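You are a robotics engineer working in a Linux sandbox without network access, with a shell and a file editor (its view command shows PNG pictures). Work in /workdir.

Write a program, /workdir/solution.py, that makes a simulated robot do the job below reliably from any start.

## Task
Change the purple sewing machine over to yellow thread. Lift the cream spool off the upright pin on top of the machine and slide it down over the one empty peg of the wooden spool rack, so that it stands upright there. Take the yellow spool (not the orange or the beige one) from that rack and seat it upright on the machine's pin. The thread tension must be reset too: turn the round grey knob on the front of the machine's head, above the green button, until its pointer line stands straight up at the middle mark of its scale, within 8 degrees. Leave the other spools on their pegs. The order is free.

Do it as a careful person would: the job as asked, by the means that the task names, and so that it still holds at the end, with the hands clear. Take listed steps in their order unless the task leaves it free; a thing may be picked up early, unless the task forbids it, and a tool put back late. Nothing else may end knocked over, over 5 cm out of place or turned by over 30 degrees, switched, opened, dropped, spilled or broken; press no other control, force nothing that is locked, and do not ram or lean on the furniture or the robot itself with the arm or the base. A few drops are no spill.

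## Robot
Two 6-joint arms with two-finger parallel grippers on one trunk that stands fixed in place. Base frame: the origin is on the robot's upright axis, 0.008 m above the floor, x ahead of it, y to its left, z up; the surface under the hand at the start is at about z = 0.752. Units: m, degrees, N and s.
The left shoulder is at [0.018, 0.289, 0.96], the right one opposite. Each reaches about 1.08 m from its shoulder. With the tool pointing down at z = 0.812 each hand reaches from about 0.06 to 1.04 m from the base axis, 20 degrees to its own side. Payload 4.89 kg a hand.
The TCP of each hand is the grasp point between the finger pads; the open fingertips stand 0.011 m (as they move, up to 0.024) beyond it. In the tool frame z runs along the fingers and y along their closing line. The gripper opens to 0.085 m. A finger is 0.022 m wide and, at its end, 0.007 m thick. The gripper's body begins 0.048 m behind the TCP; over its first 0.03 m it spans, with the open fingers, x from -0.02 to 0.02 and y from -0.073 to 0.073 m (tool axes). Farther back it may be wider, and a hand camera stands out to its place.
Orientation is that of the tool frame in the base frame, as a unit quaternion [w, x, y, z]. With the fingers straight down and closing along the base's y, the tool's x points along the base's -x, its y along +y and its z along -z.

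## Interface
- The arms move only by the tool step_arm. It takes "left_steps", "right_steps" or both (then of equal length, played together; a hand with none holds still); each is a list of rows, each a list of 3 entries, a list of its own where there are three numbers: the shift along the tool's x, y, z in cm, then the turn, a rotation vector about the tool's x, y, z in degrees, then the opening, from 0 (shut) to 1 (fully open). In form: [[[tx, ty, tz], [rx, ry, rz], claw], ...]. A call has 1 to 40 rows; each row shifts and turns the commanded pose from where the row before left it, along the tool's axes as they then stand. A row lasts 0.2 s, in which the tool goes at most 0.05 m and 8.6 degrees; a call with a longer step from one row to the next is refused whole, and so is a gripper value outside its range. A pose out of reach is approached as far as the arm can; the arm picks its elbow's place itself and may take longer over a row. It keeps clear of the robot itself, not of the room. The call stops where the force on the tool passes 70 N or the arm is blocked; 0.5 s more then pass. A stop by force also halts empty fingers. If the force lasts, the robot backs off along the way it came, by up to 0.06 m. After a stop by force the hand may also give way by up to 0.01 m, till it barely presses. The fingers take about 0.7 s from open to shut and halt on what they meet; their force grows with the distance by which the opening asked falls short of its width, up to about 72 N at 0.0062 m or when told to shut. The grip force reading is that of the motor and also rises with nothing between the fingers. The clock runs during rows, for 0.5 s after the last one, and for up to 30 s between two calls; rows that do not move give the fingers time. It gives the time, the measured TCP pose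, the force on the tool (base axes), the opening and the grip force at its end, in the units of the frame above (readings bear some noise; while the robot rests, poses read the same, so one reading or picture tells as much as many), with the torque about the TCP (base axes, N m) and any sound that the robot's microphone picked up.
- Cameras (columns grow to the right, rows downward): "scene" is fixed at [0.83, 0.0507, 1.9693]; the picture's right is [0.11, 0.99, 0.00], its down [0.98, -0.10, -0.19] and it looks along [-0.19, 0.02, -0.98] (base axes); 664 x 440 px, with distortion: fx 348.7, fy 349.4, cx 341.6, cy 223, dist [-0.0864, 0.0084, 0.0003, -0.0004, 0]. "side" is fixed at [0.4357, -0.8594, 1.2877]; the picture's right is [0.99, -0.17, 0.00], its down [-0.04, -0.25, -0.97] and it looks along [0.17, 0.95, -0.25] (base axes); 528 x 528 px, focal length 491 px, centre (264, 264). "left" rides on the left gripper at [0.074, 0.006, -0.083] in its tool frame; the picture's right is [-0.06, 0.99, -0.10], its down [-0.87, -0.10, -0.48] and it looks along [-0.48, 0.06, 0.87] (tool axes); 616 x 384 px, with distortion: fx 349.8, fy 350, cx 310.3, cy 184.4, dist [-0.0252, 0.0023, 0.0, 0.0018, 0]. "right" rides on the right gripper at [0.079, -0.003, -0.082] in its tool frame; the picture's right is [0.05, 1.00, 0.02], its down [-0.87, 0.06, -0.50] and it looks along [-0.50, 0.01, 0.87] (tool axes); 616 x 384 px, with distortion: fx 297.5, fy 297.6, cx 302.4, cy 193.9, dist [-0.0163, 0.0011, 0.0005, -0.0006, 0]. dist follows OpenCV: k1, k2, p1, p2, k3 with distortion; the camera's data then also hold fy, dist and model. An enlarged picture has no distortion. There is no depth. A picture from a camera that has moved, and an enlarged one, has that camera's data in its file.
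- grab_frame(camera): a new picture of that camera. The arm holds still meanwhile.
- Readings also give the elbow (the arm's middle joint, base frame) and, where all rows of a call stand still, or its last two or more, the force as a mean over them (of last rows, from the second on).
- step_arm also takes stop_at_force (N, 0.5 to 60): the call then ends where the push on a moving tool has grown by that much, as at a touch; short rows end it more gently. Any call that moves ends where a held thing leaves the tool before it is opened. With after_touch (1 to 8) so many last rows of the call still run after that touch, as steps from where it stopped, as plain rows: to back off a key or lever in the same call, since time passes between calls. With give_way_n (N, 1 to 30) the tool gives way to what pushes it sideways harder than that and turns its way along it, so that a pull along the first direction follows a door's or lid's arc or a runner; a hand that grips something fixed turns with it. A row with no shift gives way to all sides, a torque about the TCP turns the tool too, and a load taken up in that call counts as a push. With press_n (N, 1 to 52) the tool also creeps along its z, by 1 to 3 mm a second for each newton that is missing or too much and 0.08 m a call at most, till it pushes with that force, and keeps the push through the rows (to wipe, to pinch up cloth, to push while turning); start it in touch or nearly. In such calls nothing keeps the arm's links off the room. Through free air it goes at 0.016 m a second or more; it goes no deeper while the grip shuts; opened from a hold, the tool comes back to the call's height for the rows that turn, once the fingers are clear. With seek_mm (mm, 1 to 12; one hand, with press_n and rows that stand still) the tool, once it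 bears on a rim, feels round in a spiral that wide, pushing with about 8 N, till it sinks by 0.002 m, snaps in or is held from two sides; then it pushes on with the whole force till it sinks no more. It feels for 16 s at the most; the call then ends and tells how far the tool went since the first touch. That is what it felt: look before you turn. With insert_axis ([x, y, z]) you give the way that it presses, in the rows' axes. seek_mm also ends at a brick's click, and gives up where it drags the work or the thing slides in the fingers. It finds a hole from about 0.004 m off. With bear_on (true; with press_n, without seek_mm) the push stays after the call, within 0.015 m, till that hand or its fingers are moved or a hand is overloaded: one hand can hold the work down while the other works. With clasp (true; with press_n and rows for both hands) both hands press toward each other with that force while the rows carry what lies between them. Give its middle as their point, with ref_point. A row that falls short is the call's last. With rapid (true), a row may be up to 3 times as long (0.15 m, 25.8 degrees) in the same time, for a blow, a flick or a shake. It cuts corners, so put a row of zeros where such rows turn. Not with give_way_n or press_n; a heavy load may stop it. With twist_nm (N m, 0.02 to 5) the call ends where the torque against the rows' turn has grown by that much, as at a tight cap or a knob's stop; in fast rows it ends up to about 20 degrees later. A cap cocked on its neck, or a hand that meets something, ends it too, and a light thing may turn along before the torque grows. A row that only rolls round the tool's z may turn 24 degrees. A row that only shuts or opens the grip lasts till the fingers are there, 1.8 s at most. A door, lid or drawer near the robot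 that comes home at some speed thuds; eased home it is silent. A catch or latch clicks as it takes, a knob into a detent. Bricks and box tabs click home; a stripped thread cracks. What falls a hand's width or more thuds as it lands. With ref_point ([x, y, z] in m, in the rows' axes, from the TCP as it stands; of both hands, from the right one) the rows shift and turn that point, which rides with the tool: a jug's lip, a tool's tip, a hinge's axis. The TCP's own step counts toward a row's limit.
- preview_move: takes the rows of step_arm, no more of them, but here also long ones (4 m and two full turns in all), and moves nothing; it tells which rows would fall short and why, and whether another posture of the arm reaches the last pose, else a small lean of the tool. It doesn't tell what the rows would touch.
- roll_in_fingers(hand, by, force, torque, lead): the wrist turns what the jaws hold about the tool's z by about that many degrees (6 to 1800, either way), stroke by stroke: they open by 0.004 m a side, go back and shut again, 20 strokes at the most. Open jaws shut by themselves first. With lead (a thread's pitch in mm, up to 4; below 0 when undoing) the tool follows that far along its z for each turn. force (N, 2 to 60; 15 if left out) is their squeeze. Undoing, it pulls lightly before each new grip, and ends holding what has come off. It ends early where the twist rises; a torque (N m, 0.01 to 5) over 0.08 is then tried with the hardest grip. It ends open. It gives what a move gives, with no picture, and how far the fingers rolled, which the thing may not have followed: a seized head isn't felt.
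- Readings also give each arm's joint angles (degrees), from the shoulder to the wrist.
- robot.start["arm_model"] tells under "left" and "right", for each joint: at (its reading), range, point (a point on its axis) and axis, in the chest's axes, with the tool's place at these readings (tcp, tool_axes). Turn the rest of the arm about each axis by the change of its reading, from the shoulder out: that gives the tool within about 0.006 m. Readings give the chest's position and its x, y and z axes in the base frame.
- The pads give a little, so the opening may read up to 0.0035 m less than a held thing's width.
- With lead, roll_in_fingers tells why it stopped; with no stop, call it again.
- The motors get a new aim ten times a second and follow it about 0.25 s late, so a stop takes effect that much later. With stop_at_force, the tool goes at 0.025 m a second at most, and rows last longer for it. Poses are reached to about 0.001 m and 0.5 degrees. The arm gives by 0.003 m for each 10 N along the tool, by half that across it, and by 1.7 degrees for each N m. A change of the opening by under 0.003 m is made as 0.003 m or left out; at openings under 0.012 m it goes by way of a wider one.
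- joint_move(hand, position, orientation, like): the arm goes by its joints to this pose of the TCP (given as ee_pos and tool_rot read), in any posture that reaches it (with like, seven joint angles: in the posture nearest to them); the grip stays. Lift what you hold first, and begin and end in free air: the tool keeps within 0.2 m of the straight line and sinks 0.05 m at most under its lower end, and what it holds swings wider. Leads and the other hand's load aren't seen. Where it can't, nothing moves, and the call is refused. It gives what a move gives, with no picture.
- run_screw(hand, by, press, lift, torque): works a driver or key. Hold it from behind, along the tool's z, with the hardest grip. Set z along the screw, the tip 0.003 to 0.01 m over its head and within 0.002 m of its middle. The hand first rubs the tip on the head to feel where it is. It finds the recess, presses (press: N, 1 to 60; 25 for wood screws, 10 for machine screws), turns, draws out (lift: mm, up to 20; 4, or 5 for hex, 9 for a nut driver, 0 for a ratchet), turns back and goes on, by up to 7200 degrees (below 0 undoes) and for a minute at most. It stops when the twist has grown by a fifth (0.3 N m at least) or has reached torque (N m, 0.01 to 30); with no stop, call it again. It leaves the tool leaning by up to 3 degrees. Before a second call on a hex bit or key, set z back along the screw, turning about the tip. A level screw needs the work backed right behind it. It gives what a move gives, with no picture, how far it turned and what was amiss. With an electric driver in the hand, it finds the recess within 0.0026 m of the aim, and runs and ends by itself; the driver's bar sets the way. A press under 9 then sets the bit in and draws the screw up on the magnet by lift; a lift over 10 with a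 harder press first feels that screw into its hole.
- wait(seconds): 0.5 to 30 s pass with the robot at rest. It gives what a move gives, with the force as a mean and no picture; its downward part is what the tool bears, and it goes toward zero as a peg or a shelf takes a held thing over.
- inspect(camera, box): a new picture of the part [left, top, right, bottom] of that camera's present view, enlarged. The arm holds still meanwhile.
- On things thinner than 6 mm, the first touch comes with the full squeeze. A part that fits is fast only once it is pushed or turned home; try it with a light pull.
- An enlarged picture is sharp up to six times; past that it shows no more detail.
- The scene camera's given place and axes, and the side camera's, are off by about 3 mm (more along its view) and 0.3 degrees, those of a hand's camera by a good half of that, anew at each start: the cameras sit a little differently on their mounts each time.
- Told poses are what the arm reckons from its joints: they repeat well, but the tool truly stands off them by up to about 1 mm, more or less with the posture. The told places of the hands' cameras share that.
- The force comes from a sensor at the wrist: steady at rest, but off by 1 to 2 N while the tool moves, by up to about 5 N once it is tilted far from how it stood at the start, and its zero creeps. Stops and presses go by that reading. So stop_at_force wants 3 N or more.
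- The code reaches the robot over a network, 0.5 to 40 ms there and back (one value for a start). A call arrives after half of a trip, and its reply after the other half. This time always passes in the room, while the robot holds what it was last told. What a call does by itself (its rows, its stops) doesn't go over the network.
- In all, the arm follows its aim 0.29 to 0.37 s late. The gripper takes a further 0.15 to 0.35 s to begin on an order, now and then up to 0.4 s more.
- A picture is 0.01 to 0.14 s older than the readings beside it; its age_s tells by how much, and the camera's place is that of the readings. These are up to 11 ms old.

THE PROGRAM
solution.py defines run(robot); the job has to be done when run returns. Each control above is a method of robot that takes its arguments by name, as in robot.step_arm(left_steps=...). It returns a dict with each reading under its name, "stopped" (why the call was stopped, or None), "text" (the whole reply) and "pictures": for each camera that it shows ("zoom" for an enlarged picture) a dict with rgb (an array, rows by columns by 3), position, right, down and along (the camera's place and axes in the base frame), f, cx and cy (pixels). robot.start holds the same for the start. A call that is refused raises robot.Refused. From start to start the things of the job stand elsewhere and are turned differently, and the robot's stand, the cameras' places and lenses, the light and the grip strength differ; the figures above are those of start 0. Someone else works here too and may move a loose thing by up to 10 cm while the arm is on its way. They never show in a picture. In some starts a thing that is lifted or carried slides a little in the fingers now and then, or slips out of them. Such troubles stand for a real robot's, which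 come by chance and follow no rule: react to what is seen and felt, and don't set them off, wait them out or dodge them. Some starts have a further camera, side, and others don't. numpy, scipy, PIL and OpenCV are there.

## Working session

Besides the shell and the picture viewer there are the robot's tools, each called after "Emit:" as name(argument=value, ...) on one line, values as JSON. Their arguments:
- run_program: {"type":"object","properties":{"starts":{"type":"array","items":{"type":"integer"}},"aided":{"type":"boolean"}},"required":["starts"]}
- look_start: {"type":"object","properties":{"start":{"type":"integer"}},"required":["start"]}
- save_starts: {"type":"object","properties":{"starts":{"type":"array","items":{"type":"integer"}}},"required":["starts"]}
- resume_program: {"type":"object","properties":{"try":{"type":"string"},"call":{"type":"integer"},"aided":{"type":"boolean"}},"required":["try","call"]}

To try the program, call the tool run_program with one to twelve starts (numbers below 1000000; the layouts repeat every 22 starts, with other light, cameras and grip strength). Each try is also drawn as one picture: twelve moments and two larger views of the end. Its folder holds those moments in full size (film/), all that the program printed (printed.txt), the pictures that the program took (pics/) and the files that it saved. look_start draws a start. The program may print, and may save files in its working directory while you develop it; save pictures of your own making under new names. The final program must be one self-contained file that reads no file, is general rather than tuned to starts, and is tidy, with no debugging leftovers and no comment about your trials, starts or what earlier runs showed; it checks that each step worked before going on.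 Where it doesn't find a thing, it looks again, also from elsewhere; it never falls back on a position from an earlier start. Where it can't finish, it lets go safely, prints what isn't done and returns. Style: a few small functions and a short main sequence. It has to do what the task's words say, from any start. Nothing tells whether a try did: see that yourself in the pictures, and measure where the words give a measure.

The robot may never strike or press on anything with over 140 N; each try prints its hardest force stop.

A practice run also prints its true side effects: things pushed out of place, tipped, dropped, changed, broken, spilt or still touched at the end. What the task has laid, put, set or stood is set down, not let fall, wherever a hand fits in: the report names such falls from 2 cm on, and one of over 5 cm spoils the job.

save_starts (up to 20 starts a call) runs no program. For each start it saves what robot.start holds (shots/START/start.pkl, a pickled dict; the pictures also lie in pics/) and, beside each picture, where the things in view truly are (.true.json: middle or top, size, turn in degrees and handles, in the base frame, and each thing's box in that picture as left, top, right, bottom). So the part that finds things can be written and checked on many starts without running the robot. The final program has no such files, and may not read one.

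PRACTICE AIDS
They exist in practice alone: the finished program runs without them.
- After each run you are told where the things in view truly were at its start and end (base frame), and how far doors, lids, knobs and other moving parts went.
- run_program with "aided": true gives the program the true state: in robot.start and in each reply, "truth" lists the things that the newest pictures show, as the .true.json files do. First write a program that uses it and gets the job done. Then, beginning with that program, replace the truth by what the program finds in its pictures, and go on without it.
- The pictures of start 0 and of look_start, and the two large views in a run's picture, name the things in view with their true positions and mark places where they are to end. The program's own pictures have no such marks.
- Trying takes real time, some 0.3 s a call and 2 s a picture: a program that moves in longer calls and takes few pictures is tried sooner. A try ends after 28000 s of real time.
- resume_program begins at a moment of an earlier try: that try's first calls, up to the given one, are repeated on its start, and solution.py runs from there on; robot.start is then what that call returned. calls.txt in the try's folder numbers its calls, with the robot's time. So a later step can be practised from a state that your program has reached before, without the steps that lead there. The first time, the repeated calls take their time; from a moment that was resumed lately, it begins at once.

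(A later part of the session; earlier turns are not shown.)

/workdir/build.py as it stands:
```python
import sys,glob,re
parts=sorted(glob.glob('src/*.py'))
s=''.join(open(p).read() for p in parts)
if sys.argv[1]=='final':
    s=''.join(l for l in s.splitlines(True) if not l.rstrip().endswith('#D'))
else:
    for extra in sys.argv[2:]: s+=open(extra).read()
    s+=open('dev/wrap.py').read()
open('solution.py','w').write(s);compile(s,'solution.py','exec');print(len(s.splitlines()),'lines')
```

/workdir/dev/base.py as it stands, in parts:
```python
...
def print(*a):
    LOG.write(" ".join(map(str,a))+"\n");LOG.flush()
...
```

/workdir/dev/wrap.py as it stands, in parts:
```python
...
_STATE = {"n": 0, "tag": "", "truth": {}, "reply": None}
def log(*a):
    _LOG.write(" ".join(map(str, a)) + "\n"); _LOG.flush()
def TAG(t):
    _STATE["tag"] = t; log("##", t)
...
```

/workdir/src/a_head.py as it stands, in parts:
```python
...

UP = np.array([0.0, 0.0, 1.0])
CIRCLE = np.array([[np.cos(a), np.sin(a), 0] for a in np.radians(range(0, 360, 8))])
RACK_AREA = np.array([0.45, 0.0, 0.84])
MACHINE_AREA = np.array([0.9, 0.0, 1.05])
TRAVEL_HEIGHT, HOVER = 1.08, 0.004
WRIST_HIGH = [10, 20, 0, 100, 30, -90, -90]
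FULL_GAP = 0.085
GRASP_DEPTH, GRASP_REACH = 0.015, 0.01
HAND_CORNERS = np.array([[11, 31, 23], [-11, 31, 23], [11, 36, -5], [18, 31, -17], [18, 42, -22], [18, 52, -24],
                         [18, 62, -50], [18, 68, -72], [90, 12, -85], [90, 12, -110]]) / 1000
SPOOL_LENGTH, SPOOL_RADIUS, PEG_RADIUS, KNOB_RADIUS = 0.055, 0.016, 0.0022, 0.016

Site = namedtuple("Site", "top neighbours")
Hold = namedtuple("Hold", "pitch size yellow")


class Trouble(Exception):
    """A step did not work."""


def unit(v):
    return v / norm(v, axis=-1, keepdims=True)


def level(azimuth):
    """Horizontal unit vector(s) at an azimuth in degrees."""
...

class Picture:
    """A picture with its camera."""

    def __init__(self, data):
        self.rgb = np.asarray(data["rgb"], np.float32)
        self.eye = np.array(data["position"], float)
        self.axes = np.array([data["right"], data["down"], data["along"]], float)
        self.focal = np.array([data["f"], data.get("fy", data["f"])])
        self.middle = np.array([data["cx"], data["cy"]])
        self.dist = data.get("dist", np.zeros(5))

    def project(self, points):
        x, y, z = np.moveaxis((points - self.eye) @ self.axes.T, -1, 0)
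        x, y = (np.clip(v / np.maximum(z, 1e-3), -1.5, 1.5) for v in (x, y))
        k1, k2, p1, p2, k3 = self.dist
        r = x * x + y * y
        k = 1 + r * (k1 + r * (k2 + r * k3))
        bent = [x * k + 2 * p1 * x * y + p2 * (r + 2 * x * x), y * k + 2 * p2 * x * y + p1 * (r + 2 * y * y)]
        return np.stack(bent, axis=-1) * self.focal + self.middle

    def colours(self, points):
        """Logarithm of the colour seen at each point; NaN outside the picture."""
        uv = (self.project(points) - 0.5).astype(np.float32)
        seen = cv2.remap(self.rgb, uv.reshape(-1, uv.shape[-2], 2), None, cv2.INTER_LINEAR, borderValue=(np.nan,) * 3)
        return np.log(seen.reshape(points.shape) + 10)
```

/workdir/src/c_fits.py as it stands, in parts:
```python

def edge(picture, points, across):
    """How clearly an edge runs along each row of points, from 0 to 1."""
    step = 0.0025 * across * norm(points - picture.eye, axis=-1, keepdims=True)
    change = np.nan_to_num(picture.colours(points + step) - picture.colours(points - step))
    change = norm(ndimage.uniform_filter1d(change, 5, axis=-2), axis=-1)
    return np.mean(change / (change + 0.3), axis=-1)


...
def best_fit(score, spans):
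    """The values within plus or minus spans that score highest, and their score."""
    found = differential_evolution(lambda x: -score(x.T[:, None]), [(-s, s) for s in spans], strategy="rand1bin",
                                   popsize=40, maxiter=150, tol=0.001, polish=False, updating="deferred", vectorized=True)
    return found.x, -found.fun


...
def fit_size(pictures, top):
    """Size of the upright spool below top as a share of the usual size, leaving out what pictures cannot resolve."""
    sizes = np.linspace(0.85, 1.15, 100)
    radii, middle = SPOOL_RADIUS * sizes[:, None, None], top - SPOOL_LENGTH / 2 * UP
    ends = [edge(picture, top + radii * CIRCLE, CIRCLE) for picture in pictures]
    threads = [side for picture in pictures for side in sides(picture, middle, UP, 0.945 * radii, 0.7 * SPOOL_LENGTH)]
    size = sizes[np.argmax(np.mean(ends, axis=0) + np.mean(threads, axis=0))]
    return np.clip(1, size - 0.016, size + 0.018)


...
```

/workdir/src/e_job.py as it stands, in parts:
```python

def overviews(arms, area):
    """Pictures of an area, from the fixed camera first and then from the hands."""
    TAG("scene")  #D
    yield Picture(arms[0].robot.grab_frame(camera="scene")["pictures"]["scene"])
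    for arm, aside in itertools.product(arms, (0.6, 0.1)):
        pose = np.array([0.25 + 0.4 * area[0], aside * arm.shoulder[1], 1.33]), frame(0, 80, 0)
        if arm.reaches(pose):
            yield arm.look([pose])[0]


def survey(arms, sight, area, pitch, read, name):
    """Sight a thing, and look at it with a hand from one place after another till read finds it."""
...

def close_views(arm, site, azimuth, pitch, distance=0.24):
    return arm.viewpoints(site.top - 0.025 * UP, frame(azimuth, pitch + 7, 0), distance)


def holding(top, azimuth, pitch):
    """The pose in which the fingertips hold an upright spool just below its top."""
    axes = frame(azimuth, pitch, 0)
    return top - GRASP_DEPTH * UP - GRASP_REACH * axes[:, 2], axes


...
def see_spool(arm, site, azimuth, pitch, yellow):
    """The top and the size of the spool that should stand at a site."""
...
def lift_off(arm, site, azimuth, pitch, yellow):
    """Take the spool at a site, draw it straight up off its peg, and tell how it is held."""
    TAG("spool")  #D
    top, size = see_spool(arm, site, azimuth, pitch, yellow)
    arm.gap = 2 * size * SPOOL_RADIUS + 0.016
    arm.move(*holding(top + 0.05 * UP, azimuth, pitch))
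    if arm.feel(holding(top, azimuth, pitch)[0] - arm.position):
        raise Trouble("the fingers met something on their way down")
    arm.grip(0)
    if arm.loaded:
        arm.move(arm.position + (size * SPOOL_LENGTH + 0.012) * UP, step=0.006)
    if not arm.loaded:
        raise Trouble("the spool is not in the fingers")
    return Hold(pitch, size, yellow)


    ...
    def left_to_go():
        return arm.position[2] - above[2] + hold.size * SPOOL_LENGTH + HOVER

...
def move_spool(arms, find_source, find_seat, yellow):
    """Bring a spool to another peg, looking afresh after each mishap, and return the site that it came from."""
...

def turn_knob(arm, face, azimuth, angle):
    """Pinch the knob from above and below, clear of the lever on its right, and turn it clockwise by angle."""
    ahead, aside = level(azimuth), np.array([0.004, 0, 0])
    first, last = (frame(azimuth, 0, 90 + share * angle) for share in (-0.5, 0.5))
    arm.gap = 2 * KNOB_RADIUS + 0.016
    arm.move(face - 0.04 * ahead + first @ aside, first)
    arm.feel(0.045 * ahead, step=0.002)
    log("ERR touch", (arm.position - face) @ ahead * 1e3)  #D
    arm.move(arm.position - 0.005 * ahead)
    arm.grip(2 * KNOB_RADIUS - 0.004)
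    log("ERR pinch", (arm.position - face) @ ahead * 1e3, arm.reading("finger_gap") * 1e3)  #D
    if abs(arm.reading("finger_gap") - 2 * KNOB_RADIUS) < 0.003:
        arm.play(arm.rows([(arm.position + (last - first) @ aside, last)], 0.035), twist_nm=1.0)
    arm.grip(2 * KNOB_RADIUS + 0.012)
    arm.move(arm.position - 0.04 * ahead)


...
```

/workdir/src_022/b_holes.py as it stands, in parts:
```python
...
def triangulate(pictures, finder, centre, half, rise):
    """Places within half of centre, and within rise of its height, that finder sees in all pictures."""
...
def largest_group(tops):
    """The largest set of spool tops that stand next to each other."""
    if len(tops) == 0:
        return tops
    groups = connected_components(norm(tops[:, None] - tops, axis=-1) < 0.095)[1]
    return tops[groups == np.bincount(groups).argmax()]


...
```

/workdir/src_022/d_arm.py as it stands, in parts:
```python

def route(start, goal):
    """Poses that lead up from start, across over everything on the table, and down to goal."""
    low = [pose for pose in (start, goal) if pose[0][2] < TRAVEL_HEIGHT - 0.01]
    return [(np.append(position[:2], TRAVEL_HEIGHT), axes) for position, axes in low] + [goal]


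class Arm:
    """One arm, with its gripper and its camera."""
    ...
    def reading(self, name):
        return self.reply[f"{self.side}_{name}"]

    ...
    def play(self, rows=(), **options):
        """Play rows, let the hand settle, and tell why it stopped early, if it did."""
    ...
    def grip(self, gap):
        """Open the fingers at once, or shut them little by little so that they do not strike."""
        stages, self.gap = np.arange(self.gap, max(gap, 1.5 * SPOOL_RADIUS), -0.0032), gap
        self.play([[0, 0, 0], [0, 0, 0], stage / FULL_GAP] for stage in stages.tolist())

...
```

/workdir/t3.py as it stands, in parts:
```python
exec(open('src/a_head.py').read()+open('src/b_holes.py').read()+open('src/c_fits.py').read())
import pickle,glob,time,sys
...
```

Emit:
run_program(starts=[4402,4411,2215])

```text
start 4402: the program ran to its end; ended at 251 s after 205 calls; force stops 0; side effects: none; picture: runs/024_start4402/film.png
truly, at the start (base frame, m): cream thread spool middle [0.977, -0.012, 1.037], turned -84.0 degrees; free rack peg top [0.471, -0.02, 0.776], turned -81.0 degrees; yellow thread spool middle [0.591, -0.353, 0.833], turned -87.0 degrees; spool pin top [0.977, -0.012, 1.01], turned -84.0 degrees; tension dial middle [0.899, 0.188, 0.952], turned to -38.0 degrees (shut -40.0, open 40.0); orange thread spool middle [0.583, -0.296, 0.833], turned 3.0 degrees; red thread spool middle [0.574, -0.239, 0.833], turned -34.0 degrees; teal thread spool middle [0.538, -0.009, 0.833], turned 178.0 degrees; pink thread spool middle [0.565, -0.181, 0.833], turned -71.0 degrees; brown thread spool middle [0.515, -0.306, 0.803], turned 104.0 degrees; beige thread spool middle [0.506, -0.249, 0.803], turned 67.0 degrees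; green thread spool middle [0.524, -0.364, 0.803], turned 141.0 degrees
truly, at the end (base frame, m): cream thread spool middle [0.471, -0.021, 0.803], turned -96.0 degrees; free rack peg top [0.471, -0.02, 0.776], turned -81.0 degrees; yellow thread spool middle [0.978, -0.012, 1.037], turned -79.0 degrees; spool pin top [0.977, -0.012, 1.01], turned -84.0 degrees; tension dial middle [0.899, 0.188, 0.952], turned to -1.1 degrees (shut -40.0, open 40.0); marker cap middle [0.63, 0.629, 0.768], turned -76.0 degrees; green thread spool middle [0.524, -0.364, 0.803], turned 141.0 degrees; fabric marker middle [0.683, 0.643, 0.769], turned -76.0 degrees
truly, parts that move: tension dial turns from -40 (shut) to 40 (open) degrees: -38 at the start, -38 to -1.1 on the way, -1.1 at the end; speed control slides from -32 (shut) to 32 (open) mm: 0 at the start, 0 to 0 on the way, 0 at the end; needle button slides from 0 (shut) to 3 (open) mm: -0 at the start, -0 to -0 on the way, -0 at the end; winder spindle turns from 0 (shut) to 360 (open) degrees: 0 at the start, 0 to 0 on the way, 0 at the end; bobbin winder lever turns from 0 (shut) to 35 (open) degrees: 0 at the start, 0 to 0 on the way, 0 at the end; reset button slides from 0 (shut) to 3 (open) mm: -0 at the start, -0 to -0 on the way, -0 at the end; start-stop button slides from 0 (shut) to 3 (open) mm: -0 at the start, -0 to -0 on the way, -0 at the end; needle light button slides from 0 (shut) to 3 (open) mm: -0 at the start, -0 to -0 on the way, -0 at the end
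scale 0.93 0.93

start 4411: the program ran to its end; ended at 258 s after 234 calls; force stops 0; side effects: none; picture: runs/024_start4411/film.png
truly, at the start (base frame, m): cream thread spool middle [1.003, 0.155, 1.036], turned -85.0 degrees; free rack peg top [0.426, 0.303, 0.774], turned -86.0 degrees; yellow thread spool middle [0.518, -0.039, 0.832], turned -48.0 degrees; spool pin top [1.003, 0.155, 1.008], turned -85.0 degrees; tension dial middle [0.928, 0.356, 0.95], turned to -38.0 degrees (shut -40.0, open 40.0); orange thread spool middle [0.514, 0.019, 0.832], turned -2.0 degrees; green thread spool middle [0.451, -0.044, 0.802], turned 136.0 degrees; brown thread spool middle [0.446, 0.014, 0.802], turned 99.0 degrees; red thread spool middle [0.51, 0.076, 0.832], turned -39.0 degrees; beige thread spool middle [0.442, 0.071, 0.802], turned 62.0 degrees
truly, at the end (base frame, m): cream thread spool middle [0.428, 0.304, 0.802], turned 40.0 degrees; free rack peg top [0.428, 0.304, 0.774], turned -86.0 degrees; yellow thread spool middle [1.003, 0.155, 1.036], turned 15.0 degrees; spool pin top [1.003, 0.155, 1.008], turned -85.0 degrees; tension dial middle [0.928, 0.356, 0.95], turned to -0.4 degrees (shut -40.0, open 40.0)
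truly, parts that move: tension dial turns from -40 (shut) to 40 (open) degrees: -38 at the start, -38 to -0.4 on the way, -0.4 at the end; speed control slides from -32 (shut) to 32 (open) mm: 0 at the start, 0 to 0 on the way, 0 at the end; needle button slides from 0 (shut) to 3 (open) mm: -0 at the start, -0 to -0 on the way, -0 at the end; winder spindle turns from 0 (shut) to 360 (open) degrees: 0 at the start, 0 to 0 on the way, 0 at the end; bobbin winder lever turns from 0 (shut) to 35 (open) degrees: 0 at the start, 0 to 0 on the way, 0 at the end; start-stop button slides from 0 (shut) to 3 (open) mm: -0 at the start, -0 to -0 on the way, -0 at the end; reset button slides from 0 (shut) to 3 (open) mm: -0 at the start, -0 to -0 on the way, -0 at the end; needle light button slides from 0 (shut) to 3 (open) mm: -0 at the start, -0 to -0 on the way, -0 at the end
scale 0.93 0.93

start 2215: the program ran to its end; ended at 272 s after 235 calls; force stops 0; side effects: none; picture: runs/024_start2215/film.png
truly, at the start (base frame, m): cream thread spool middle [0.918, -0.002, 1.042], turned -91.0 degrees; free rack peg top [0.365, 0.194, 0.78], turned -91.0 degrees; yellow thread spool middle [0.429, -0.155, 0.838], turned -72.0 degrees; spool pin top [0.918, -0.002, 1.014], turned -91.0 degrees; tension dial middle [0.865, 0.206, 0.956], turned to -38.0 degrees (shut -40.0, open 40.0); orange thread spool middle [0.43, -0.097, 0.838], turned -7.0 degrees; red thread spool middle [0.43, -0.039, 0.838], turned -44.0 degrees; pink thread spool middle [0.431, 0.019, 0.838], turned -81.0 degrees; green thread spool middle [0.361, -0.154, 0.808], turned 131.0 degrees; brown thread spool middle [0.362, -0.096, 0.808], turned 94.0 degrees; beige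 thread spool middle [0.362, -0.038, 0.808], turned 57.0 degrees; purple thread spool middle [0.432, 0.077, 0.838], turned -118.0 degrees
truly, at the end (base frame, m): cream thread spool middle [0.366, 0.191, 0.808], turned -64.0 degrees; free rack peg top [0.367, 0.191, 0.78], turned -91.0 degrees; yellow thread spool middle [0.918, -0.002, 1.042], turned -59.0 degrees; spool pin top [0.918, -0.002, 1.014], turned -91.0 degrees; tension dial middle [0.865, 0.206, 0.956], turned to -0.3 degrees (shut -40.0, open 40.0); spent reel middle [0.615, -0.454, 0.79], turned -43.0 degrees; scrap bowl middle [0.602, -0.448, 0.792], turned -43.0 degrees; spent reel middle [0.591, -0.438, 0.79], turned -43.0 degrees; marker cap middle [0.651, 0.677, 0.773], turned -83.0 degrees
truly, parts that move: tension dial turns from -40 (shut) to 40 (open) degrees: -38 at the start, -38 to -0.3 on the way, -0.3 at the end; speed control slides from -32 (shut) to 32 (open) mm: 0 at the start, 0 to 0 on the way, 0 at the end; needle button slides from 0 (shut) to 3 (open) mm: -0 at the start, -0 to -0 on the way, -0 at the end; winder spindle turns from 0 (shut) to 360 (open) degrees: 0 at the start, 0 to 0 on the way, 0 at the end; bobbin winder lever turns from 0 (shut) to 35 (open) degrees: 0 at the start, 0 to 0 on the way, 0 at the end; reset button slides from 0 (shut) to 3 (open) mm: -0 at the start, -0 to -0 on the way, -0 at the end; thread take-up slides from -2 (shut) to 36 (open) mm: -0 at the start, -0 to -0 on the way, -0 at the end; needle light button slides from 0 (shut) to 3 (open) mm: -0 at the start, -0 to -0 on the way, -0 at the end
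scale 0.93 0.93
```

```bash
cd /workdir && cat > dev/f4.py <<'E'


def yellowness(p, t): return 0
def run(robot):
    arms = Arm(robot, "left"), Arm(robot, "right")
    pin = move_spool(arms, find_pin, find_empty_peg, yellow=False)
    k = int(abs(robot.start["left_ee_pos"][0]) * 1e4)
    for low in (True, False):
        def find(arms):
            def read(pictures, middle, _):
                tops = largest_group(triangulate(pictures, spool_ends, middle, 0.3, 0.12))
                row = [i for i in np.argsort(tops[:, 1]) if (tops[i, 2] < tops[:, 2].mean()) == low]
                i = row[1 + (k + 2 * low) % 5]
                print("slot", low, row.index(i))
                return Site(tops[i], np.delete(tops, i, axis=0))
            return survey(arms, sight_rack, RACK_AREA, 80, read, "the yellow spool")
        try:
            move_spool(arms, find, lambda _: pin, yellow=False)
            move_spool(arms, lambda _: pin, find_empty_peg, yellow=False)
        except Trouble as t:
            print("NOT", t)
E
python build.py dev dev/f4.py
```

```text
785 lines
```

Emit:
run_program(starts=[4402,4403,4409,4410,4400])

```text
start 4402: the program ran to its end; ended at 346 s after 362 calls; force stops 0; side effects: none; picture: runs/025_start4402/film.png
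truly, at the start (base frame, m): cream thread spool middle [0.977, -0.012, 1.037], turned -84.0 degrees; free rack peg top [0.471, -0.02, 0.776], turned -81.0 degrees; yellow thread spool middle [0.591, -0.353, 0.833], turned -87.0 degrees; spool pin top [0.977, -0.012, 1.01], turned -84.0 degrees; tension dial middle [0.899, 0.188, 0.952], turned to -38.0 degrees (shut -40.0, open 40.0); orange thread spool middle [0.583, -0.296, 0.833], turned 3.0 degrees; red thread spool middle [0.574, -0.239, 0.833], turned -34.0 degrees; teal thread spool middle [0.538, -0.009, 0.833], turned 178.0 degrees; pink thread spool middle [0.565, -0.181, 0.833], turned -71.0 degrees; brown thread spool middle [0.515, -0.306, 0.803], turned 104.0 degrees; beige thread spool middle [0.506, -0.249, 0.803], turned 67.0 degrees; green thread spool middle [0.524, -0.364, 0.803], turned 141.0 degrees
truly, at the end (base frame, m): cream thread spool middle [0.471, -0.023, 0.803], turned -96.0 degrees; free rack peg top [0.471, -0.022, 0.776], turned -81.0 degrees; yellow thread spool middle [0.592, -0.355, 0.833], turned -87.0 degrees; spool pin top [0.977, -0.012, 1.01], turned -84.0 degrees; tension dial middle [0.899, 0.188, 0.952], turned to -38.0 degrees (shut -40.0, open 40.0); pink thread spool middle [0.565, -0.183, 0.833], turned -71.0 degrees; red thread spool middle [0.574, -0.241, 0.833], turned -34.0 degrees; black thread spool middle [0.498, -0.194, 0.803], turned 30.0 degrees; purple thread spool middle [0.555, -0.126, 0.833], turned -110.0 degrees; beige thread spool middle [0.507, -0.251, 0.803], turned 67.0 degrees; grey thread spool middle [0.489, -0.136, 0.803], turned -7.0 degrees; orange thread spool middle [0.583, -0.298, 0.833], turned 3.0 degrees; brown thread spool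 middle [0.516, -0.309, 0.803], turned 108.0 degrees; spool rack middle [0.531, -0.189, 0.805], turned -81.0 degrees; blue thread spool middle [0.547, -0.069, 0.833], turned -145.0 degrees; white thread spool middle [0.48, -0.079, 0.803], turned -44.0 degrees
truly, parts that move: tension dial turns from -40 (shut) to 40 (open) degrees: -38 at the start, -38 to -38 on the way, -38 at the end; speed control slides from -32 (shut) to 32 (open) mm: 0 at the start, 0 to 0 on the way, 0 at the end; needle button slides from 0 (shut) to 3 (open) mm: -0 at the start, -0 to -0 on the way, -0 at the end; winder spindle turns from 0 (shut) to 360 (open) degrees: 0 at the start, 0 to 0 on the way, 0 at the end; bobbin winder lever turns from 0 (shut) to 35 (open) degrees: 0 at the start, 0 to 0 on the way, 0 at the end; thread take-up slides from -2 (shut) to 36 (open) mm: -0 at the start, -0 to -0 on the way, -0 at the end; reset button slides from 0 (shut) to 3 (open) mm: -0 at the start, -0 to -0 on the way, -0 at the end; hand wheel turns from 0 (shut) to 360 (open) degrees: 0 at the start, 0 to 0 on the way, 0 at the end
slot True 1
slot False 4

start 4403: the program ran to its end; ended at 361 s after 387 calls; force stops 0; side effects: none; picture: runs/025_start4403/film.png
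truly, at the start (base frame, m): cream thread spool middle [0.876, -0.09, 1.027], turned -95.0 degrees; free rack peg top [0.343, -0.036, 0.765], turned -81.0 degrees; yellow thread spool middle [0.463, -0.369, 0.823], turned 7.0 degrees; spool pin top [0.876, -0.09, 1.0], turned -95.0 degrees; tension dial middle [0.837, 0.121, 0.942], turned to -38.0 degrees (shut -40.0, open 40.0); orange thread spool middle [0.454, -0.312, 0.823], turned 3.0 degrees; red thread spool middle [0.446, -0.254, 0.823], turned -34.0 degrees; pink thread spool middle [0.437, -0.197, 0.823], turned -71.0 degrees; bobbin winder lever middle [0.838, -0.282, 1.01], turned to 0.0 degrees (shut 0.0, open 35.0); winder spindle middle [0.845, -0.248, 1.0], turned to 0.0 degrees (shut 0.0, open 360.0); purple thread spool middle [0.428, -0.14, 0.823], turned -108.0 degrees
truly, at the end (base frame, m): cream thread spool middle [0.343, -0.036, 0.793], turned -109.0 degrees; free rack peg top [0.343, -0.036, 0.765], turned -81.0 degrees; yellow thread spool middle [0.463, -0.369, 0.823], turned 7.0 degrees; spool pin top [0.876, -0.09, 1.0], turned -95.0 degrees; tension dial middle [0.837, 0.121, 0.942], turned to -38.0 degrees (shut -40.0, open 40.0); red thread spool middle [0.445, -0.255, 0.823], turned -34.0 degrees; orange thread spool middle [0.455, -0.312, 0.823], turned 5.0 degrees; beige thread spool middle [0.378, -0.265, 0.793], turned 67.0 degrees; brown thread spool middle [0.387, -0.322, 0.793], turned 104.0 degrees; pink thread spool middle [0.436, -0.197, 0.823], turned -71.0 degrees; black thread spool middle [0.369, -0.208, 0.793], turned 32.0 degrees; green thread spool middle [0.396, -0.38, 0.793], turned 141.0 degrees; purple thread spool middle [0.428, -0.14, 0.823], turned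 -108.0 degrees; grey thread spool middle [0.36, -0.15, 0.793], turned -7.0 degrees; spool rack middle [0.403, -0.203, 0.794], turned -81.0 degrees; blue thread spool middle [0.419, -0.083, 0.823], turned -145.0 degrees
truly, parts that move: tension dial turns from -40 (shut) to 40 (open) degrees: -38 at the start, -38 to -38 on the way, -38 at the end; bobbin winder lever turns from 0 (shut) to 35 (open) degrees: 0 at the start, 0 to 0 on the way, 0 at the end; winder spindle turns from 0 (shut) to 360 (open) degrees: 0 at the start, 0 to 0 on the way, 0 at the end; speed control slides from -32 (shut) to 32 (open) mm: 0 at the start, 0 to 0 on the way, 0 at the end; needle button slides from 0 (shut) to 3 (open) mm: -0 at the start, -0 to -0 on the way, -0 at the end; thread take-up slides from -2 (shut) to 36 (open) mm: -0 at the start, -0 to -0 on the way, -0 at the end; reset button slides from 0 (shut) to 3 (open) mm: -0 at the start, -0 to -0 on the way, -0 at the end; hand wheel turns from 0 (shut) to 360 (open) degrees: 0 at the start, 0 to 0 on the way, 0 at the end
slot True 3
slot False 1

start 4409: the program ran to its end; ended at 361 s after 417 calls; force stops 0; side effects: none; picture: runs/025_start4409/film.png
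truly, at the start (base frame, m): cream thread spool middle [0.88, 0.126, 1.042], turned -83.0 degrees; free rack peg top [0.326, 0.389, 0.78], turned -73.0 degrees; yellow thread spool middle [0.495, 0.077, 0.838], turned 128.0 degrees; spool pin top [0.88, 0.126, 1.014], turned -83.0 degrees; tension dial middle [0.798, 0.325, 0.956], turned to -38.0 degrees (shut -40.0, open 40.0)
truly, at the end (base frame, m): cream thread spool middle [0.326, 0.39, 0.808], turned 10.0 degrees; free rack peg top [0.326, 0.39, 0.78], turned -73.0 degrees; yellow thread spool middle [0.495, 0.078, 0.838], turned 128.0 degrees; spool pin top [0.88, 0.126, 1.014], turned -83.0 degrees; tension dial middle [0.798, 0.325, 0.956], turned to -38.0 degrees (shut -40.0, open 40.0); teal thread spool middle [0.39, 0.41, 0.838], turned -173.0 degrees; blue thread spool middle [0.408, 0.355, 0.838], turned -137.0 degrees; purple thread spool middle [0.426, 0.301, 0.838], turned 61.0 degrees; white thread spool middle [0.343, 0.335, 0.808], turned -35.0 degrees; grey thread spool middle [0.361, 0.279, 0.808], turned 2.0 degrees; pink thread spool middle [0.443, 0.244, 0.838], turned -63.0 degrees; black thread spool middle [0.378, 0.224, 0.808], turned 39.0 degrees; spool rack middle [0.41, 0.234, 0.809], turned -73.0 degrees; red thread spool middle [0.46, 0.189, 0.838], turned -26.0 degrees; beige thread spool middle [0.395, 0.169, 0.808], turned 76.0 degrees; orange thread spool middle [0.478, 0.134, 0.838], turned 11.0 degrees
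truly, parts that move: tension dial turns from -40 (shut) to 40 (open) degrees: -38 at the start, -38 to -38 on the way, -38 at the end; speed control slides from -32 (shut) to 32 (open) mm: 0 at the start, 0 to 0 on the way, 0 at the end; needle button slides from 0 (shut) to 3 (open) mm: -0 at the start, -0 to -0 on the way, -0 at the end; thread take-up slides from -2 (shut) to 36 (open) mm: -0 at the start, -0 to -0 on the way, -0 at the end; winder spindle turns from 0 (shut) to 360 (open) degrees: 0 at the start, 0 to 0 on the way, 0 at the end; bobbin winder lever turns from 0 (shut) to 35 (open) degrees: 0 at the start, 0 to 0 on the way, 0 at the end; reset button slides from 0 (shut) to 3 (open) mm: -0 at the start, -0 to -0 on the way, -0 at the end; needle light button slides from 0 (shut) to 3 (open) mm: -0 at the start, -0 to -0 on the way, -0 at the end
slot True 1
slot False 4

start 4410: the program ran to its end; ended at 363 s after 342 calls; force stops 0; side effects: none; picture: runs/025_start4410/film.png
truly, at the start (base frame, m): cream thread spool middle [0.874, 0.141, 1.025], turned -84.0 degrees; free rack peg top [0.343, 0.145, 0.764], turned -72.0 degrees; yellow thread spool middle [0.514, -0.166, 0.821], turned 69.0 degrees; spool pin top [0.874, 0.141, 0.998], turned -84.0 degrees; tension dial middle [0.794, 0.34, 0.94], turned to -38.0 degrees (shut -40.0, open 40.0)
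truly, at the end (base frame, m): cream thread spool middle [0.341, 0.144, 0.791], turned -62.0 degrees; free rack peg top [0.341, 0.143, 0.764], turned -72.0 degrees; yellow thread spool middle [0.513, -0.167, 0.821], turned 69.0 degrees; spool pin top [0.874, 0.141, 0.998], turned -84.0 degrees; tension dial middle [0.794, 0.34, 0.94], turned to -38.0 degrees (shut -40.0, open 40.0); orange thread spool middle [0.496, -0.112, 0.821], turned -1.0 degrees; green thread spool middle [0.449, -0.188, 0.791], turned 150.0 degrees; brown thread spool middle [0.431, -0.132, 0.791], turned 113.0 degrees; red thread spool middle [0.478, -0.056, 0.821], turned -25.0 degrees; beige thread spool middle [0.413, -0.077, 0.791], turned 76.0 degrees; pink thread spool middle [0.46, -0.001, 0.821], turned -62.0 degrees; black thread spool middle [0.396, -0.022, 0.791], turned 42.0 degrees; spool rack middle [0.427, -0.012, 0.793], turned -72.0 degrees; thimble middle [0.594, -0.076, 0.763], turned -84.0 degrees; purple thread spool middle [0.442, 0.054, 0.821], turned -99.0 degrees; grey thread spool middle [0.377, 0.033, 0.791], turned 2.0 degrees
truly, parts that move: tension dial turns from -40 (shut) to 40 (open) degrees: -38 at the start, -38 to -38 on the way, -38 at the end; speed control slides from -32 (shut) to 32 (open) mm: 0 at the start, 0 to 0 on the way, 0 at the end; needle button slides from 0 (shut) to 3 (open) mm: -0 at the start, -0 to -0 on the way, -0 at the end; thread take-up slides from -2 (shut) to 36 (open) mm: -0 at the start, -0 to -0 on the way, -0 at the end; winder spindle turns from 0 (shut) to 360 (open) degrees: 0 at the start, 0 to 0 on the way, 0 at the end; bobbin winder lever turns from 0 (shut) to 35 (open) degrees: 0 at the start, 0 to 0 on the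 way, 0 at the end; hand wheel turns from 0 (shut) to 360 (open) degrees: 0 at the start, 0 to 0 on the way, 0 at the end; reset button slides from 0 (shut) to 3 (open) mm: -0 at the start, -0 to -0 on the way, -0 at the end
slot True 3
slot False 1

start 4400: the program ran to its end; ended at 371 s after 378 calls; force stops 0; side effects: none; picture: runs/025_start4400/film.png
truly, at the start (base frame, m): cream thread spool middle [0.994, 0.03, 1.025], turned -90.0 degrees; free rack peg top [0.428, 0.217, 0.763], turned -90.0 degrees; yellow thread spool middle [0.498, -0.13, 0.821], turned 65.0 degrees; spool pin top [0.994, 0.03, 0.998], turned -90.0 degrees; tension dial middle [0.937, 0.237, 0.94], turned to -38.0 degrees (shut -40.0, open 40.0); orange thread spool middle [0.498, -0.072, 0.821], turned -6.0 degrees; red thread spool middle [0.498, -0.014, 0.821], turned -43.0 degrees; pink thread spool middle [0.497, 0.044, 0.821], turned -80.0 degrees; brown thread spool middle [0.43, -0.073, 0.791], turned 95.0 degrees; green thread spool middle [0.43, -0.131, 0.791], turned 132.0 degrees; beige thread spool middle [0.43, -0.015, 0.791], turned 58.0 degrees; purple thread spool middle [0.497, 0.102, 0.821], turned -117.0 degrees; black thread spool middle [0.429, 0.043, 0.791], turned 21.0 degrees
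truly, at the end (base frame, m): cream thread spool middle [0.428, 0.219, 0.791], turned -126.0 degrees; free rack peg top [0.428, 0.219, 0.763], turned -90.0 degrees; yellow thread spool middle [0.498, -0.129, 0.821], turned 65.0 degrees; spool pin top [0.994, 0.03, 0.998], turned -90.0 degrees; tension dial middle [0.937, 0.237, 0.94], turned to -38.0 degrees (shut -40.0, open 40.0); pink thread spool middle [0.497, 0.045, 0.821], turned -80.0 degrees; black thread spool middle [0.429, 0.045, 0.791], turned 21.0 degrees; red thread spool middle [0.497, -0.013, 0.821], turned -43.0 degrees; beige thread spool middle [0.429, -0.013, 0.791], turned 58.0 degrees; purple thread spool middle [0.496, 0.103, 0.821], turned -154.0 degrees; grey thread spool middle [0.429, 0.103, 0.791], turned -16.0 degrees; orange thread spool middle [0.497, -0.071, 0.821], turned -6.0 degrees; brown thread spool middle [0.43, -0.071, 0.791], turned 91.0 degrees; spool rack middle [0.463, 0.045, 0.793], turned -90.0 degrees; blue thread spool middle [0.496, 0.161, 0.821], turned -154.0 degrees; white thread spool middle [0.428, 0.161, 0.791], turned -53.0 degrees
truly, parts that move: tension dial turns from -40 (shut) to 40 (open) degrees: -38 at the start, -38 to -38 on the way, -38 at the end; speed control slides from -32 (shut) to 32 (open) mm: 0 at the start, 0 to 0 on the way, 0 at the end; needle button slides from 0 (shut) to 3 (open) mm: -0 at the start, -0 to -0 on the way, -0 at the end; thread take-up slides from -2 (shut) to 36 (open) mm: -0 at the start, -0 to -0 on the way, -0 at the end; winder spindle turns from 0 (shut) to 360 (open) degrees: 0 at the start, 0 to 0 on the way, 0 at the end; bobbin winder lever turns from 0 (shut) to 35 (open) degrees: 0 at the start, 0 to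 0 on the way, 0 at the end; reset button slides from 0 (shut) to 3 (open) mm: -0 at the start, -0 to -0 on the way, -0 at the end; needle light button slides from 0 (shut) to 3 (open) mm: -0 at the start, -0 to -0 on the way, -0 at the end
slot True 1
slot False 4
```

```bash
cd /workdir && python - <<'E'
def sub(f,a,b,n=1):
    s=open(f).read(); assert s.count(a)==n,(f,a,s.count(a)); open(f,'w').write(s.replace(a,b))
A='src/a_head.py'
s=open(A).read()
i,j=s.index('UP = np'),s.index('class Trouble')
s=s[:i]+'''UP = np.array([0.0, 0.0, 1.0])
CIRCLE = np.array([[np.cos(a), np.sin(a), 0] for a in np.radians(range(0, 360, 8))])

# Middles of the wide areas in which the cameras search.
RACK_AREA = np.array([0.45, 0.0, 0.84])
MACHINE_AREA = np.array([0.9, 0.0, 1.05])

# Usual sizes of the things, from which the fits to the pictures set out.
SPOOL_LENGTH, SPOOL_RADIUS, PEG_RADIUS, KNOB_RADIUS = 0.055, 0.016, 0.0022, 0.016

# The hand: its opening, the corners of a finger and of the camera in tool axes, and an arm posture for level work.
FULL_GAP = 0.085
HAND_CORNERS = np.array([[11, 31, 23], [-11, 31, 23], [11, 36, -5], [18, 31, -17], [18, 42, -22], [18, 52, -24],
                         [18, 62, -50], [18, 68, -72], [90, 12, -85], [90, 12, -110]]) / 1000
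WRIST_HIGH = [10, 20, 0, 100, 30, -90, -90]

TRAVEL_HEIGHT, HOVER = 1.08, 0.004
GRASP_DEPTH, GRASP_REACH = 0.015, 0.01

# A site is a peg or the pin, given by the top of a spool on it and by the tops of the spools around it.
Site = namedtuple("Site", "top neighbours")
Hold = namedtuple("Hold", "pitch size yellow")


'''+s[j:]
open(A,'w').write(s)
sub(A,'def unit(v):','# Geometry\n\ndef unit(v):')
sub(A,'class Picture:','# Finding things in pictures\n\nclass Picture:')
sub('src/c_fits.py','def edge(picture','# Fitting shapes to pictures\n\ndef edge(picture')
sub('src/c_fits.py','''strategy="rand1bin",
                                   popsize=40, maxiter=150, tol=0.001, polish=False, updating="deferred", vectorized=True)''','''strategy="rand1bin",
                                   popsize=40, maxiter=150, tol=0.001, polish=False, updating="deferred",
                                   vectorized=True)''')
sub('src/d_arm.py','def route(','# Moving an arm\n\ndef route(')
J='src/e_job.py'
sub(J,'def overviews(','# Surveying the workplace\n\ndef overviews(')
sub(J,'def close_views(','# Moving a spool\n\ndef close_views(')
sub(J,'def turn_knob(','# Setting the knob\n\ndef turn_knob(')
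sub(J,'if abs(arm.reading("finger_gap") - 2 * KNOB_RADIUS) < 0.003:','if -0.003 < arm.reading("finger_gap") - 2 * KNOB_RADIUS < 0.004:')
E
python build.py final; awk 'length>120{print FILENAME": "FNR": "length}' solution.py; grep -n "log(\"\|TAG\|_STATE\|TRUE\|#D\|nominal" solution.py; python -m pyflakes solution.py 2>&1 | head; python -m pycodestyle --max-line-length=120 solution.py 2>&1 | head -5; sed -n '/^# Surveying/,$p' solution.py | sed -n '/^def see_spool/,$p'
```

```text
709 lines
python3.13: No module named pyflakes
python3.13: No module named pycodestyle
def see_spool(arm, site, azimuth, pitch, yellow):
    """The top and the size of the spool that should stand at a site."""
    for distance in (0.24, 0.22):
        pictures = arm.look(close_views(arm, site, azimuth, pitch, distance))
        tops = triangulate(pictures, spool_ends, site.top, 0.022, 0.012)
        if len(tops) and bool(yellowness(pictures, tops[0])) == yellow:
            return tops[0], fit_size(pictures, tops[0])
    raise Trouble("the spool does not stand where it should")


def see_peg(arm, site, azimuth, pitch):
    """A point just above the bare peg that should stand at a site."""
    pictures = arm.look(close_views(arm, site, azimuth, pitch))
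    unmoved = [len(triangulate(pair, spool_ends, top, 0.016, 0.016))
               for top in site.neighbours for pair in (pictures[:2], pictures[1:])]
    foot, clarity = fit_peg(pictures, site.top - SPOOL_LENGTH * UP)
    if clarity < 0.25 or (unmoved and not any(unmoved)):
        raise Trouble("the bare peg does not show where it should")
    return foot + (SPOOL_LENGTH + HOVER) * UP


def spool_in_hand(arm, hold):
    """Lower end and axis of the spool between the fingers."""
    axis = arm.axes @ frame(0, hold.pitch, 0)[2]
    middle = arm.position + GRASP_REACH * arm.axes[:, 2] + (GRASP_DEPTH - hold.size * SPOOL_LENGTH / 2) * axis
    end, axis, clarity = fit_spool(arm.picture(), middle, axis, arm.axes[:, 1], hold.size)
    if clarity < 0.3 or not arm.loaded:
        raise Trouble("no spool shows between the fingers")
    return end, axis


def lift_off(arm, site, azimuth, pitch, yellow):
    """Take the spool at a site, draw it straight up off its peg, and tell how it is held."""
    top, size = see_spool(arm, site, azimuth, pitch, yellow)
    arm.gap = 2 * size * SPOOL_RADIUS + 0.016
    arm.move(*holding(top + 0.05 * UP, azimuth, pitch))
    if arm.feel(holding(top, azimuth, pitch)[0] - arm.position):
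        raise Trouble("the fingers met something on their way down")
    arm.grip(0)
    if arm.loaded:
        arm.move(arm.position + (size * SPOOL_LENGTH + 0.012) * UP, step=0.006)
    if not arm.loaded:
        raise Trouble("the spool is not in the fingers")
    return Hold(pitch, size, yellow)


def line_up(arm, hold, point):
    """Hold the spool upright, however it has slid in the fingers, with its lower end at point."""
    end, axis = spool_in_hand(arm, hold)
    tilt = np.cross(axis, UP)
    for share in (1, 0.6, 0) if norm(tilt) > 0.045 else (0,):
        turn = Rotation.from_rotvec(share * tilt).as_matrix()
        pose = point + turn @ (arm.position - end), turn @ arm.axes
        if share == 0 or arm.reaches(pose):
            return arm.move(*pose)


def slide_on(arm, hold, over):
    """Lower the held spool from a point over a peg, and tell whether it went all the way down."""
    line_up(arm, hold, over)
    above = arm.position

    def left_to_go():
        return arm.position[2] - above[2] + hold.size * SPOOL_LENGTH + HOVER

    arm.feel(-(left_to_go() + 0.014) * UP, step=0.002)
    if left_to_go() > SPOOL_LENGTH / 2:
        arm.play(press_n=6, seek_mm=5, insert_axis=(-UP @ arm.axes).tolist())
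    if 0.005 < left_to_go() < 0.035:
        arm.feel(-(left_to_go() + 0.014) * UP, force=20, step=0.002)
    if -0.009 < left_to_go() < 0.012:
        return True
    arm.move(above + 0.008 * UP, step=0.01)
    return False


def put_on(arm, site, hold):
    """Seat the held spool at a site, let go, and see that it stands there."""
    azimuth, _ = approach(arm, site, hold.pitch)
    over = see_peg(arm, site, azimuth, hold.pitch)
    arm.move(*holding(site.top + 0.07 * UP, azimuth, hold.pitch))
    if not any(slide_on(arm, hold, over + shift * level(azimuth)) for shift in (0, 0, -0.005, 0.005)):
        raise Trouble("the spool does not go down over the peg")
    withdraw(arm, let_go=True)
    see_spool(arm, site, azimuth, hold.pitch, hold.yellow)


def withdraw(arm, let_go):
    """Lift the hand straight up, clear of spools and pegs."""
    if let_go:
        arm.grip(max(arm.gap, 2 * SPOOL_RADIUS + 0.009))
    arm.play(arm.rows([(arm.position + 0.06 * UP, arm.axes)], 0.01))


def stand_on_table(arm, place, pitch):
    """Set a held spool down gently on the table below place."""
    arm.travel(np.append(place[:2], TRAVEL_HEIGHT), frame(bearing(place - arm.shoulder), pitch, 0))
    arm.feel(-0.4 * UP)
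    withdraw(arm, let_go=True)


def move_spool(arms, find_source, find_seat, yellow):
    """Bring a spool to another peg, looking afresh after each mishap, and return the site that it came from."""
    arm = hold = source = seat = None
    for _ in range(4):
        try:
            seat = find_seat(arms)
            if not (arm and arm.loaded):
                source = find_source(arms)
                arm, azimuth, pitch = choose_grasp(arms, source, seat)
                hold = lift_off(arm, source, azimuth, pitch, yellow)
            put_on(arm, seat, hold)
            return source
        except Trouble as trouble:
            print(f"Setback: {trouble}.")
            if arm:
                withdraw(arm, let_go=not arm.loaded)
    if arm and arm.loaded:
        stand_on_table(arm, (source.top + seat.top) / 2, hold.pitch)
    raise Trouble(f"the {'yellow spool is not on the pin' if yellow else 'cream spool is not on the rack'}")


def change_thread(arms):
    pin = move_spool(arms, find_pin, find_empty_peg, yellow=False)
    move_spool(arms, find_yellow, lambda _: pin, yellow=True)


# Setting the knob

def turn_knob(arm, face, azimuth, angle):
    """Pinch the knob from above and below, clear of the lever on its right, and turn it clockwise by angle."""
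    ahead, aside = level(azimuth), np.array([0.004, 0, 0])
    first, last = (frame(azimuth, 0, 90 + share * angle) for share in (-0.5, 0.5))
    arm.gap = 2 * KNOB_RADIUS + 0.016
    arm.move(face - 0.04 * ahead + first @ aside, first)
    arm.feel(0.045 * ahead, step=0.002)
    arm.move(arm.position - 0.005 * ahead)
    arm.grip(2 * KNOB_RADIUS - 0.004)
    if -0.003 < arm.reading("finger_gap") - 2 * KNOB_RADIUS < 0.004:
        arm.play(arm.rows([(arm.position + (last - first) @ aside, last)], 0.035), twist_nm=1.0)
    arm.grip(2 * KNOB_RADIUS + 0.012)
    arm.move(arm.position - 0.04 * ahead)


def reset_tension(arms):
    """Turn the knob till its pointer is seen to stand straight up."""
    arm = arms[0]
    face, azimuth = find_knob(arms)
    above = face - 0.12 * level(azimuth) + 0.22 * UP
    arm.swing(above, frame(azimuth, 0, 90), WRIST_HIGH)
    try:
        for distance in (0.19, 0.18, 0.2, 0.17, 0.21):
            pictures = arm.look(arm.viewpoints(face, frame(azimuth + 10, 17, 90), distance))
            seen, angle, contrast = fit_knob(pictures, face, azimuth, 0.02)
            if contrast > 0.025:
                if abs(angle) < 3:
                    return
                turn_knob(arm, seen, azimuth, float(np.clip(-angle, -42, 42)))
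        raise Trouble("the pointer was not seen to stand straight up")
    finally:
        arm.move(above - 0.22 * UP)
        arm.move(above)
        arm.swing(*arm.home)


def run(robot):
    arms = Arm(robot, "left"), Arm(robot, "right")
    for name, step in (("changing the thread", change_thread), ("resetting the tension", reset_tension)):
        try:
            step(arms)
        except (Trouble, robot.Refused) as trouble:
            print(f"Not done: {name}; {trouble}.")
```

```bash
cd /workdir && python - <<'E'
def sub(f,a,b,n=1):
    s=open(f).read(); assert s.count(a)==n,(f,a,s.count(a)); open(f,'w').write(s.replace(a,b))
J='src/e_job.py'
s=open(J).read()
i,j=s.index('def lift_off'),s.index('def line_up')
s=s[:i]+'''def lift_off(arm, top, azimuth, hold):
    """Take the spool below top and draw it straight up off its peg."""
    arm.gap = 2 * hold.size * SPOOL_RADIUS + 0.016
    arm.move(*holding(top + 0.05 * UP, azimuth, hold.pitch))
    if arm.feel(holding(top, azimuth, hold.pitch)[0] - arm.position):
        raise Trouble("the fingers met something on their way down")
    arm.grip(0)
    if arm.loaded:
        arm.move(arm.position + (hold.size * SPOOL_LENGTH + 0.012) * UP, step=0.006)
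    if not arm.loaded:
        raise Trouble("the spool is not in the fingers")


'''+s[j:]
open(J,'w').write(s)
sub(J,'''                hold = lift_off(arm, source, azimuth, pitch, yellow)
''','''                TAG("spool")  #D
                top, size = see_spool(arm, source, azimuth, pitch, yellow)
                hold = Hold(pitch, size, yellow)
                lift_off(arm, top, azimuth, hold)
''')
sub(J,'tell whether it went all the way down.','tell whether it is down or has left the fingers.')
sub(J,'    if left_to_go() > SPOOL_LENGTH / 2:','    if arm.loaded and left_to_go() > SPOOL_LENGTH / 2:')
sub(J,'    if 0.005 < left_to_go() < 0.035:','    if arm.loaded and 0.005 < left_to_go() < 0.035:')
sub(J,'    if -0.009 < left_to_go() < 0.012:','    if not arm.loaded or -0.009 < left_to_go() < 0.012:')
sub(J,'        except Trouble as trouble:\n            log("ERR TROUBLE"','        except (Trouble, arms[0].robot.Refused) as trouble:\n            log("ERR TROUBLE"')
sub('src/c_fits.py','return np.clip(1, size - 0.016, size + 0.018)','return float(np.clip(1, size - 0.016, size + 0.018))')
E
cat > dev/f5.py <<'E'


_n = {}
def _once(k):
    _n[k] = _n.get(k, 0) + 1
    return _n[k] == 1
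def _lose(arm, rise):
    arm.gap = 0.04; arm.play()
    if rise: _move(arm, arm.position + rise * UP)
    arm.gap = 0; arm.play(); arm.play()
_move, _feel, _look = Arm.move, Arm.feel, Arm.look
def move(arm, position, axes=None, step=0.035):
    if step == 0.006 and _once('lift' + arm.side):
        _move(arm, arm.position + 0.015 * UP, None, step); _lose(arm, 0.03); raise Trouble("slip")
    _move(arm, position, axes, step)
def feel(arm, shift, force=4, step=0.004):
    r = _feel(arm, shift, force, step)
    return r
def look(arm, v):
    p = _look(arm, v)
    if arm.loaded and _STATE["tag"] == "peg" and int(arm.robot.start["left_ee_pos"][0] * 1e4) % 4 == 1 and _once('carry'):
        _lose(arm, 0)
    return p
_slide = slide_on
def slide_on(arm, hold, over):
    r = _slide(arm, hold, over)
    if r: _lose(arm, 0.045)
    return r
Arm.move, Arm.look = move, look
E
python build.py dev dev/f5.py
```

```text
816 lines
```

Emit:
run_program(starts=[4402,4403])

```text
start 4402: the program ran to its end; ended at 458 s after 368 calls; force stops 0; side effects: spool cream on the floor; spool cream was dropped, not set down; picture: runs/026_start4402/film.png
truly, at the start (base frame, m): cream thread spool middle [0.977, -0.012, 1.037], turned -84.0 degrees; free rack peg top [0.471, -0.02, 0.776], turned -81.0 degrees; yellow thread spool middle [0.591, -0.353, 0.833], turned -87.0 degrees; spool pin top [0.977, -0.012, 1.01], turned -84.0 degrees; tension dial middle [0.899, 0.188, 0.952], turned to -38.0 degrees (shut -40.0, open 40.0); orange thread spool middle [0.583, -0.296, 0.833], turned 3.0 degrees; red thread spool middle [0.574, -0.239, 0.833], turned -34.0 degrees; teal thread spool middle [0.538, -0.009, 0.833], turned 178.0 degrees; pink thread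 spool middle [0.565, -0.181, 0.833], turned -71.0 degrees; brown thread spool middle [0.515, -0.306, 0.803], turned 104.0 degrees; beige thread spool middle [0.506, -0.249, 0.803], turned 67.0 degrees; green thread spool middle [0.524, -0.364, 0.803], turned 141.0 degrees
truly, at the end (base frame, m): cream thread spool middle [0.879, -0.25, 0.019], turned -64.0 degrees; free rack peg top [0.471, -0.02, 0.776], turned -81.0 degrees; yellow thread spool middle [0.591, -0.353, 0.833], turned -87.0 degrees; spool pin top [0.977, -0.012, 1.01], turned -84.0 degrees; tension dial middle [0.899, 0.188, 0.952], turned to -0.4 degrees (shut -40.0, open 40.0); marker cap middle [0.63, 0.629, 0.768], turned -76.0 degrees; green thread spool middle [0.524, -0.364, 0.803], turned 141.0 degrees; fabric marker middle [0.683, 0.643, 0.769], turned -76.0 degrees
truly, parts that move: tension dial turns from -40 (shut) to 40 (open) degrees: -38 at the start, -38 to -0.4 on the way, -0.4 at the end; speed control slides from -32 (shut) to 32 (open) mm: 0 at the start, 0 to 0 on the way, 0 at the end; needle button slides from 0 (shut) to 3 (open) mm: -0 at the start, -0 to -0 on the way, -0 at the end; winder spindle turns from 0 (shut) to 360 (open) degrees: 0 at the start, 0 to 0 on the way, 0 at the end; bobbin winder lever turns from 0 (shut) to 35 (open) degrees: 0 at the start, 0 to 0 on the way, 0 at the end; thread take-up slides from -2 (shut) to 36 (open) mm: -0 at the start, -0 to -0 on the way, -0 at the end; reset button slides from 0 (shut) to 3 (open) mm: -0 at the start, -0 to -0 on the way, -0 at the end; hand wheel turns from 0 (shut) to 360 (open) degrees: 0 at the start, 0 to 0 on the way, 0 at the end
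Setback: slip.
Setback: no spool shows between the fingers.
Setback: the spool on the machine was not found.
Setback: the spool on the machine was not found.
Not done: changing the thread; the cream spool is not on the rack.

start 4403: the program ran to its end; ended at 288 s after 269 calls; force stops 0; side effects: none; picture: runs/026_start4403/film.png
truly, at the start (base frame, m): cream thread spool middle [0.876, -0.09, 1.027], turned -95.0 degrees; free rack peg top [0.343, -0.036, 0.765], turned -81.0 degrees; yellow thread spool middle [0.463, -0.369, 0.823], turned 7.0 degrees; spool pin top [0.876, -0.09, 1.0], turned -95.0 degrees; tension dial middle [0.837, 0.121, 0.942], turned to -38.0 degrees (shut -40.0, open 40.0); orange thread spool middle [0.454, -0.312, 0.823], turned 3.0 degrees; red thread spool middle [0.446, -0.254, 0.823], turned -34.0 degrees; pink thread spool middle [0.437, -0.197, 0.823], turned -71.0 degrees; bobbin winder lever middle [0.838, -0.282, 1.01], turned to 0.0 degrees (shut 0.0, open 35.0); winder spindle middle [0.845, -0.248, 1.0], turned to 0.0 degrees (shut 0.0, open 360.0); purple thread spool middle [0.428, -0.14, 0.823], turned -108.0 degrees
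truly, at the end (base frame, m): cream thread spool middle [0.344, -0.035, 0.793], turned -101.0 degrees; free rack peg top [0.343, -0.036, 0.765], turned -81.0 degrees; yellow thread spool middle [0.876, -0.09, 1.027], turned -44.0 degrees; spool pin top [0.876, -0.09, 1.0], turned -95.0 degrees; tension dial middle [0.837, 0.121, 0.942], turned to -0.9 degrees (shut -40.0, open 40.0); spent reel middle [0.521, -0.589, 0.778], turned -119.0 degrees; spent reel middle [0.512, -0.612, 0.778], turned -119.0 degrees; scrap bowl middle [0.514, -0.6, 0.778], turned -119.0 degrees; marker cap middle [0.656, 0.605, 0.758], turned -87.0 degrees
truly, parts that move: tension dial turns from -40 (shut) to 40 (open) degrees: -38 at the start, -38 to -0.9 on the way, -0.9 at the end; bobbin winder lever turns from 0 (shut) to 35 (open) degrees: 0 at the start, 0 to 0 on the way, 0 at the end; winder spindle turns from 0 (shut) to 360 (open) degrees: 0 at the start, 0 to 0 on the way, 0 at the end; speed control slides from -32 (shut) to 32 (open) mm: 0 at the start, 0 to 0 on the way, 0 at the end; needle button slides from 0 (shut) to 3 (open) mm: -0 at the start, -0 to -0 on the way, -0 at the end; thread take-up slides from -2 (shut) to 36 (open) mm: -0 at the start, -0 to -0 on the way, -0 at the end; reset button slides from 0 (shut) to 3 (open) mm: -0 at the start, -0 to -0 on the way, -0 at the end; hand wheel turns from 0 (shut) to 360 (open) degrees: 0 at the start, 0 to 0 on the way, 0 at the end
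Setback: slip.
```

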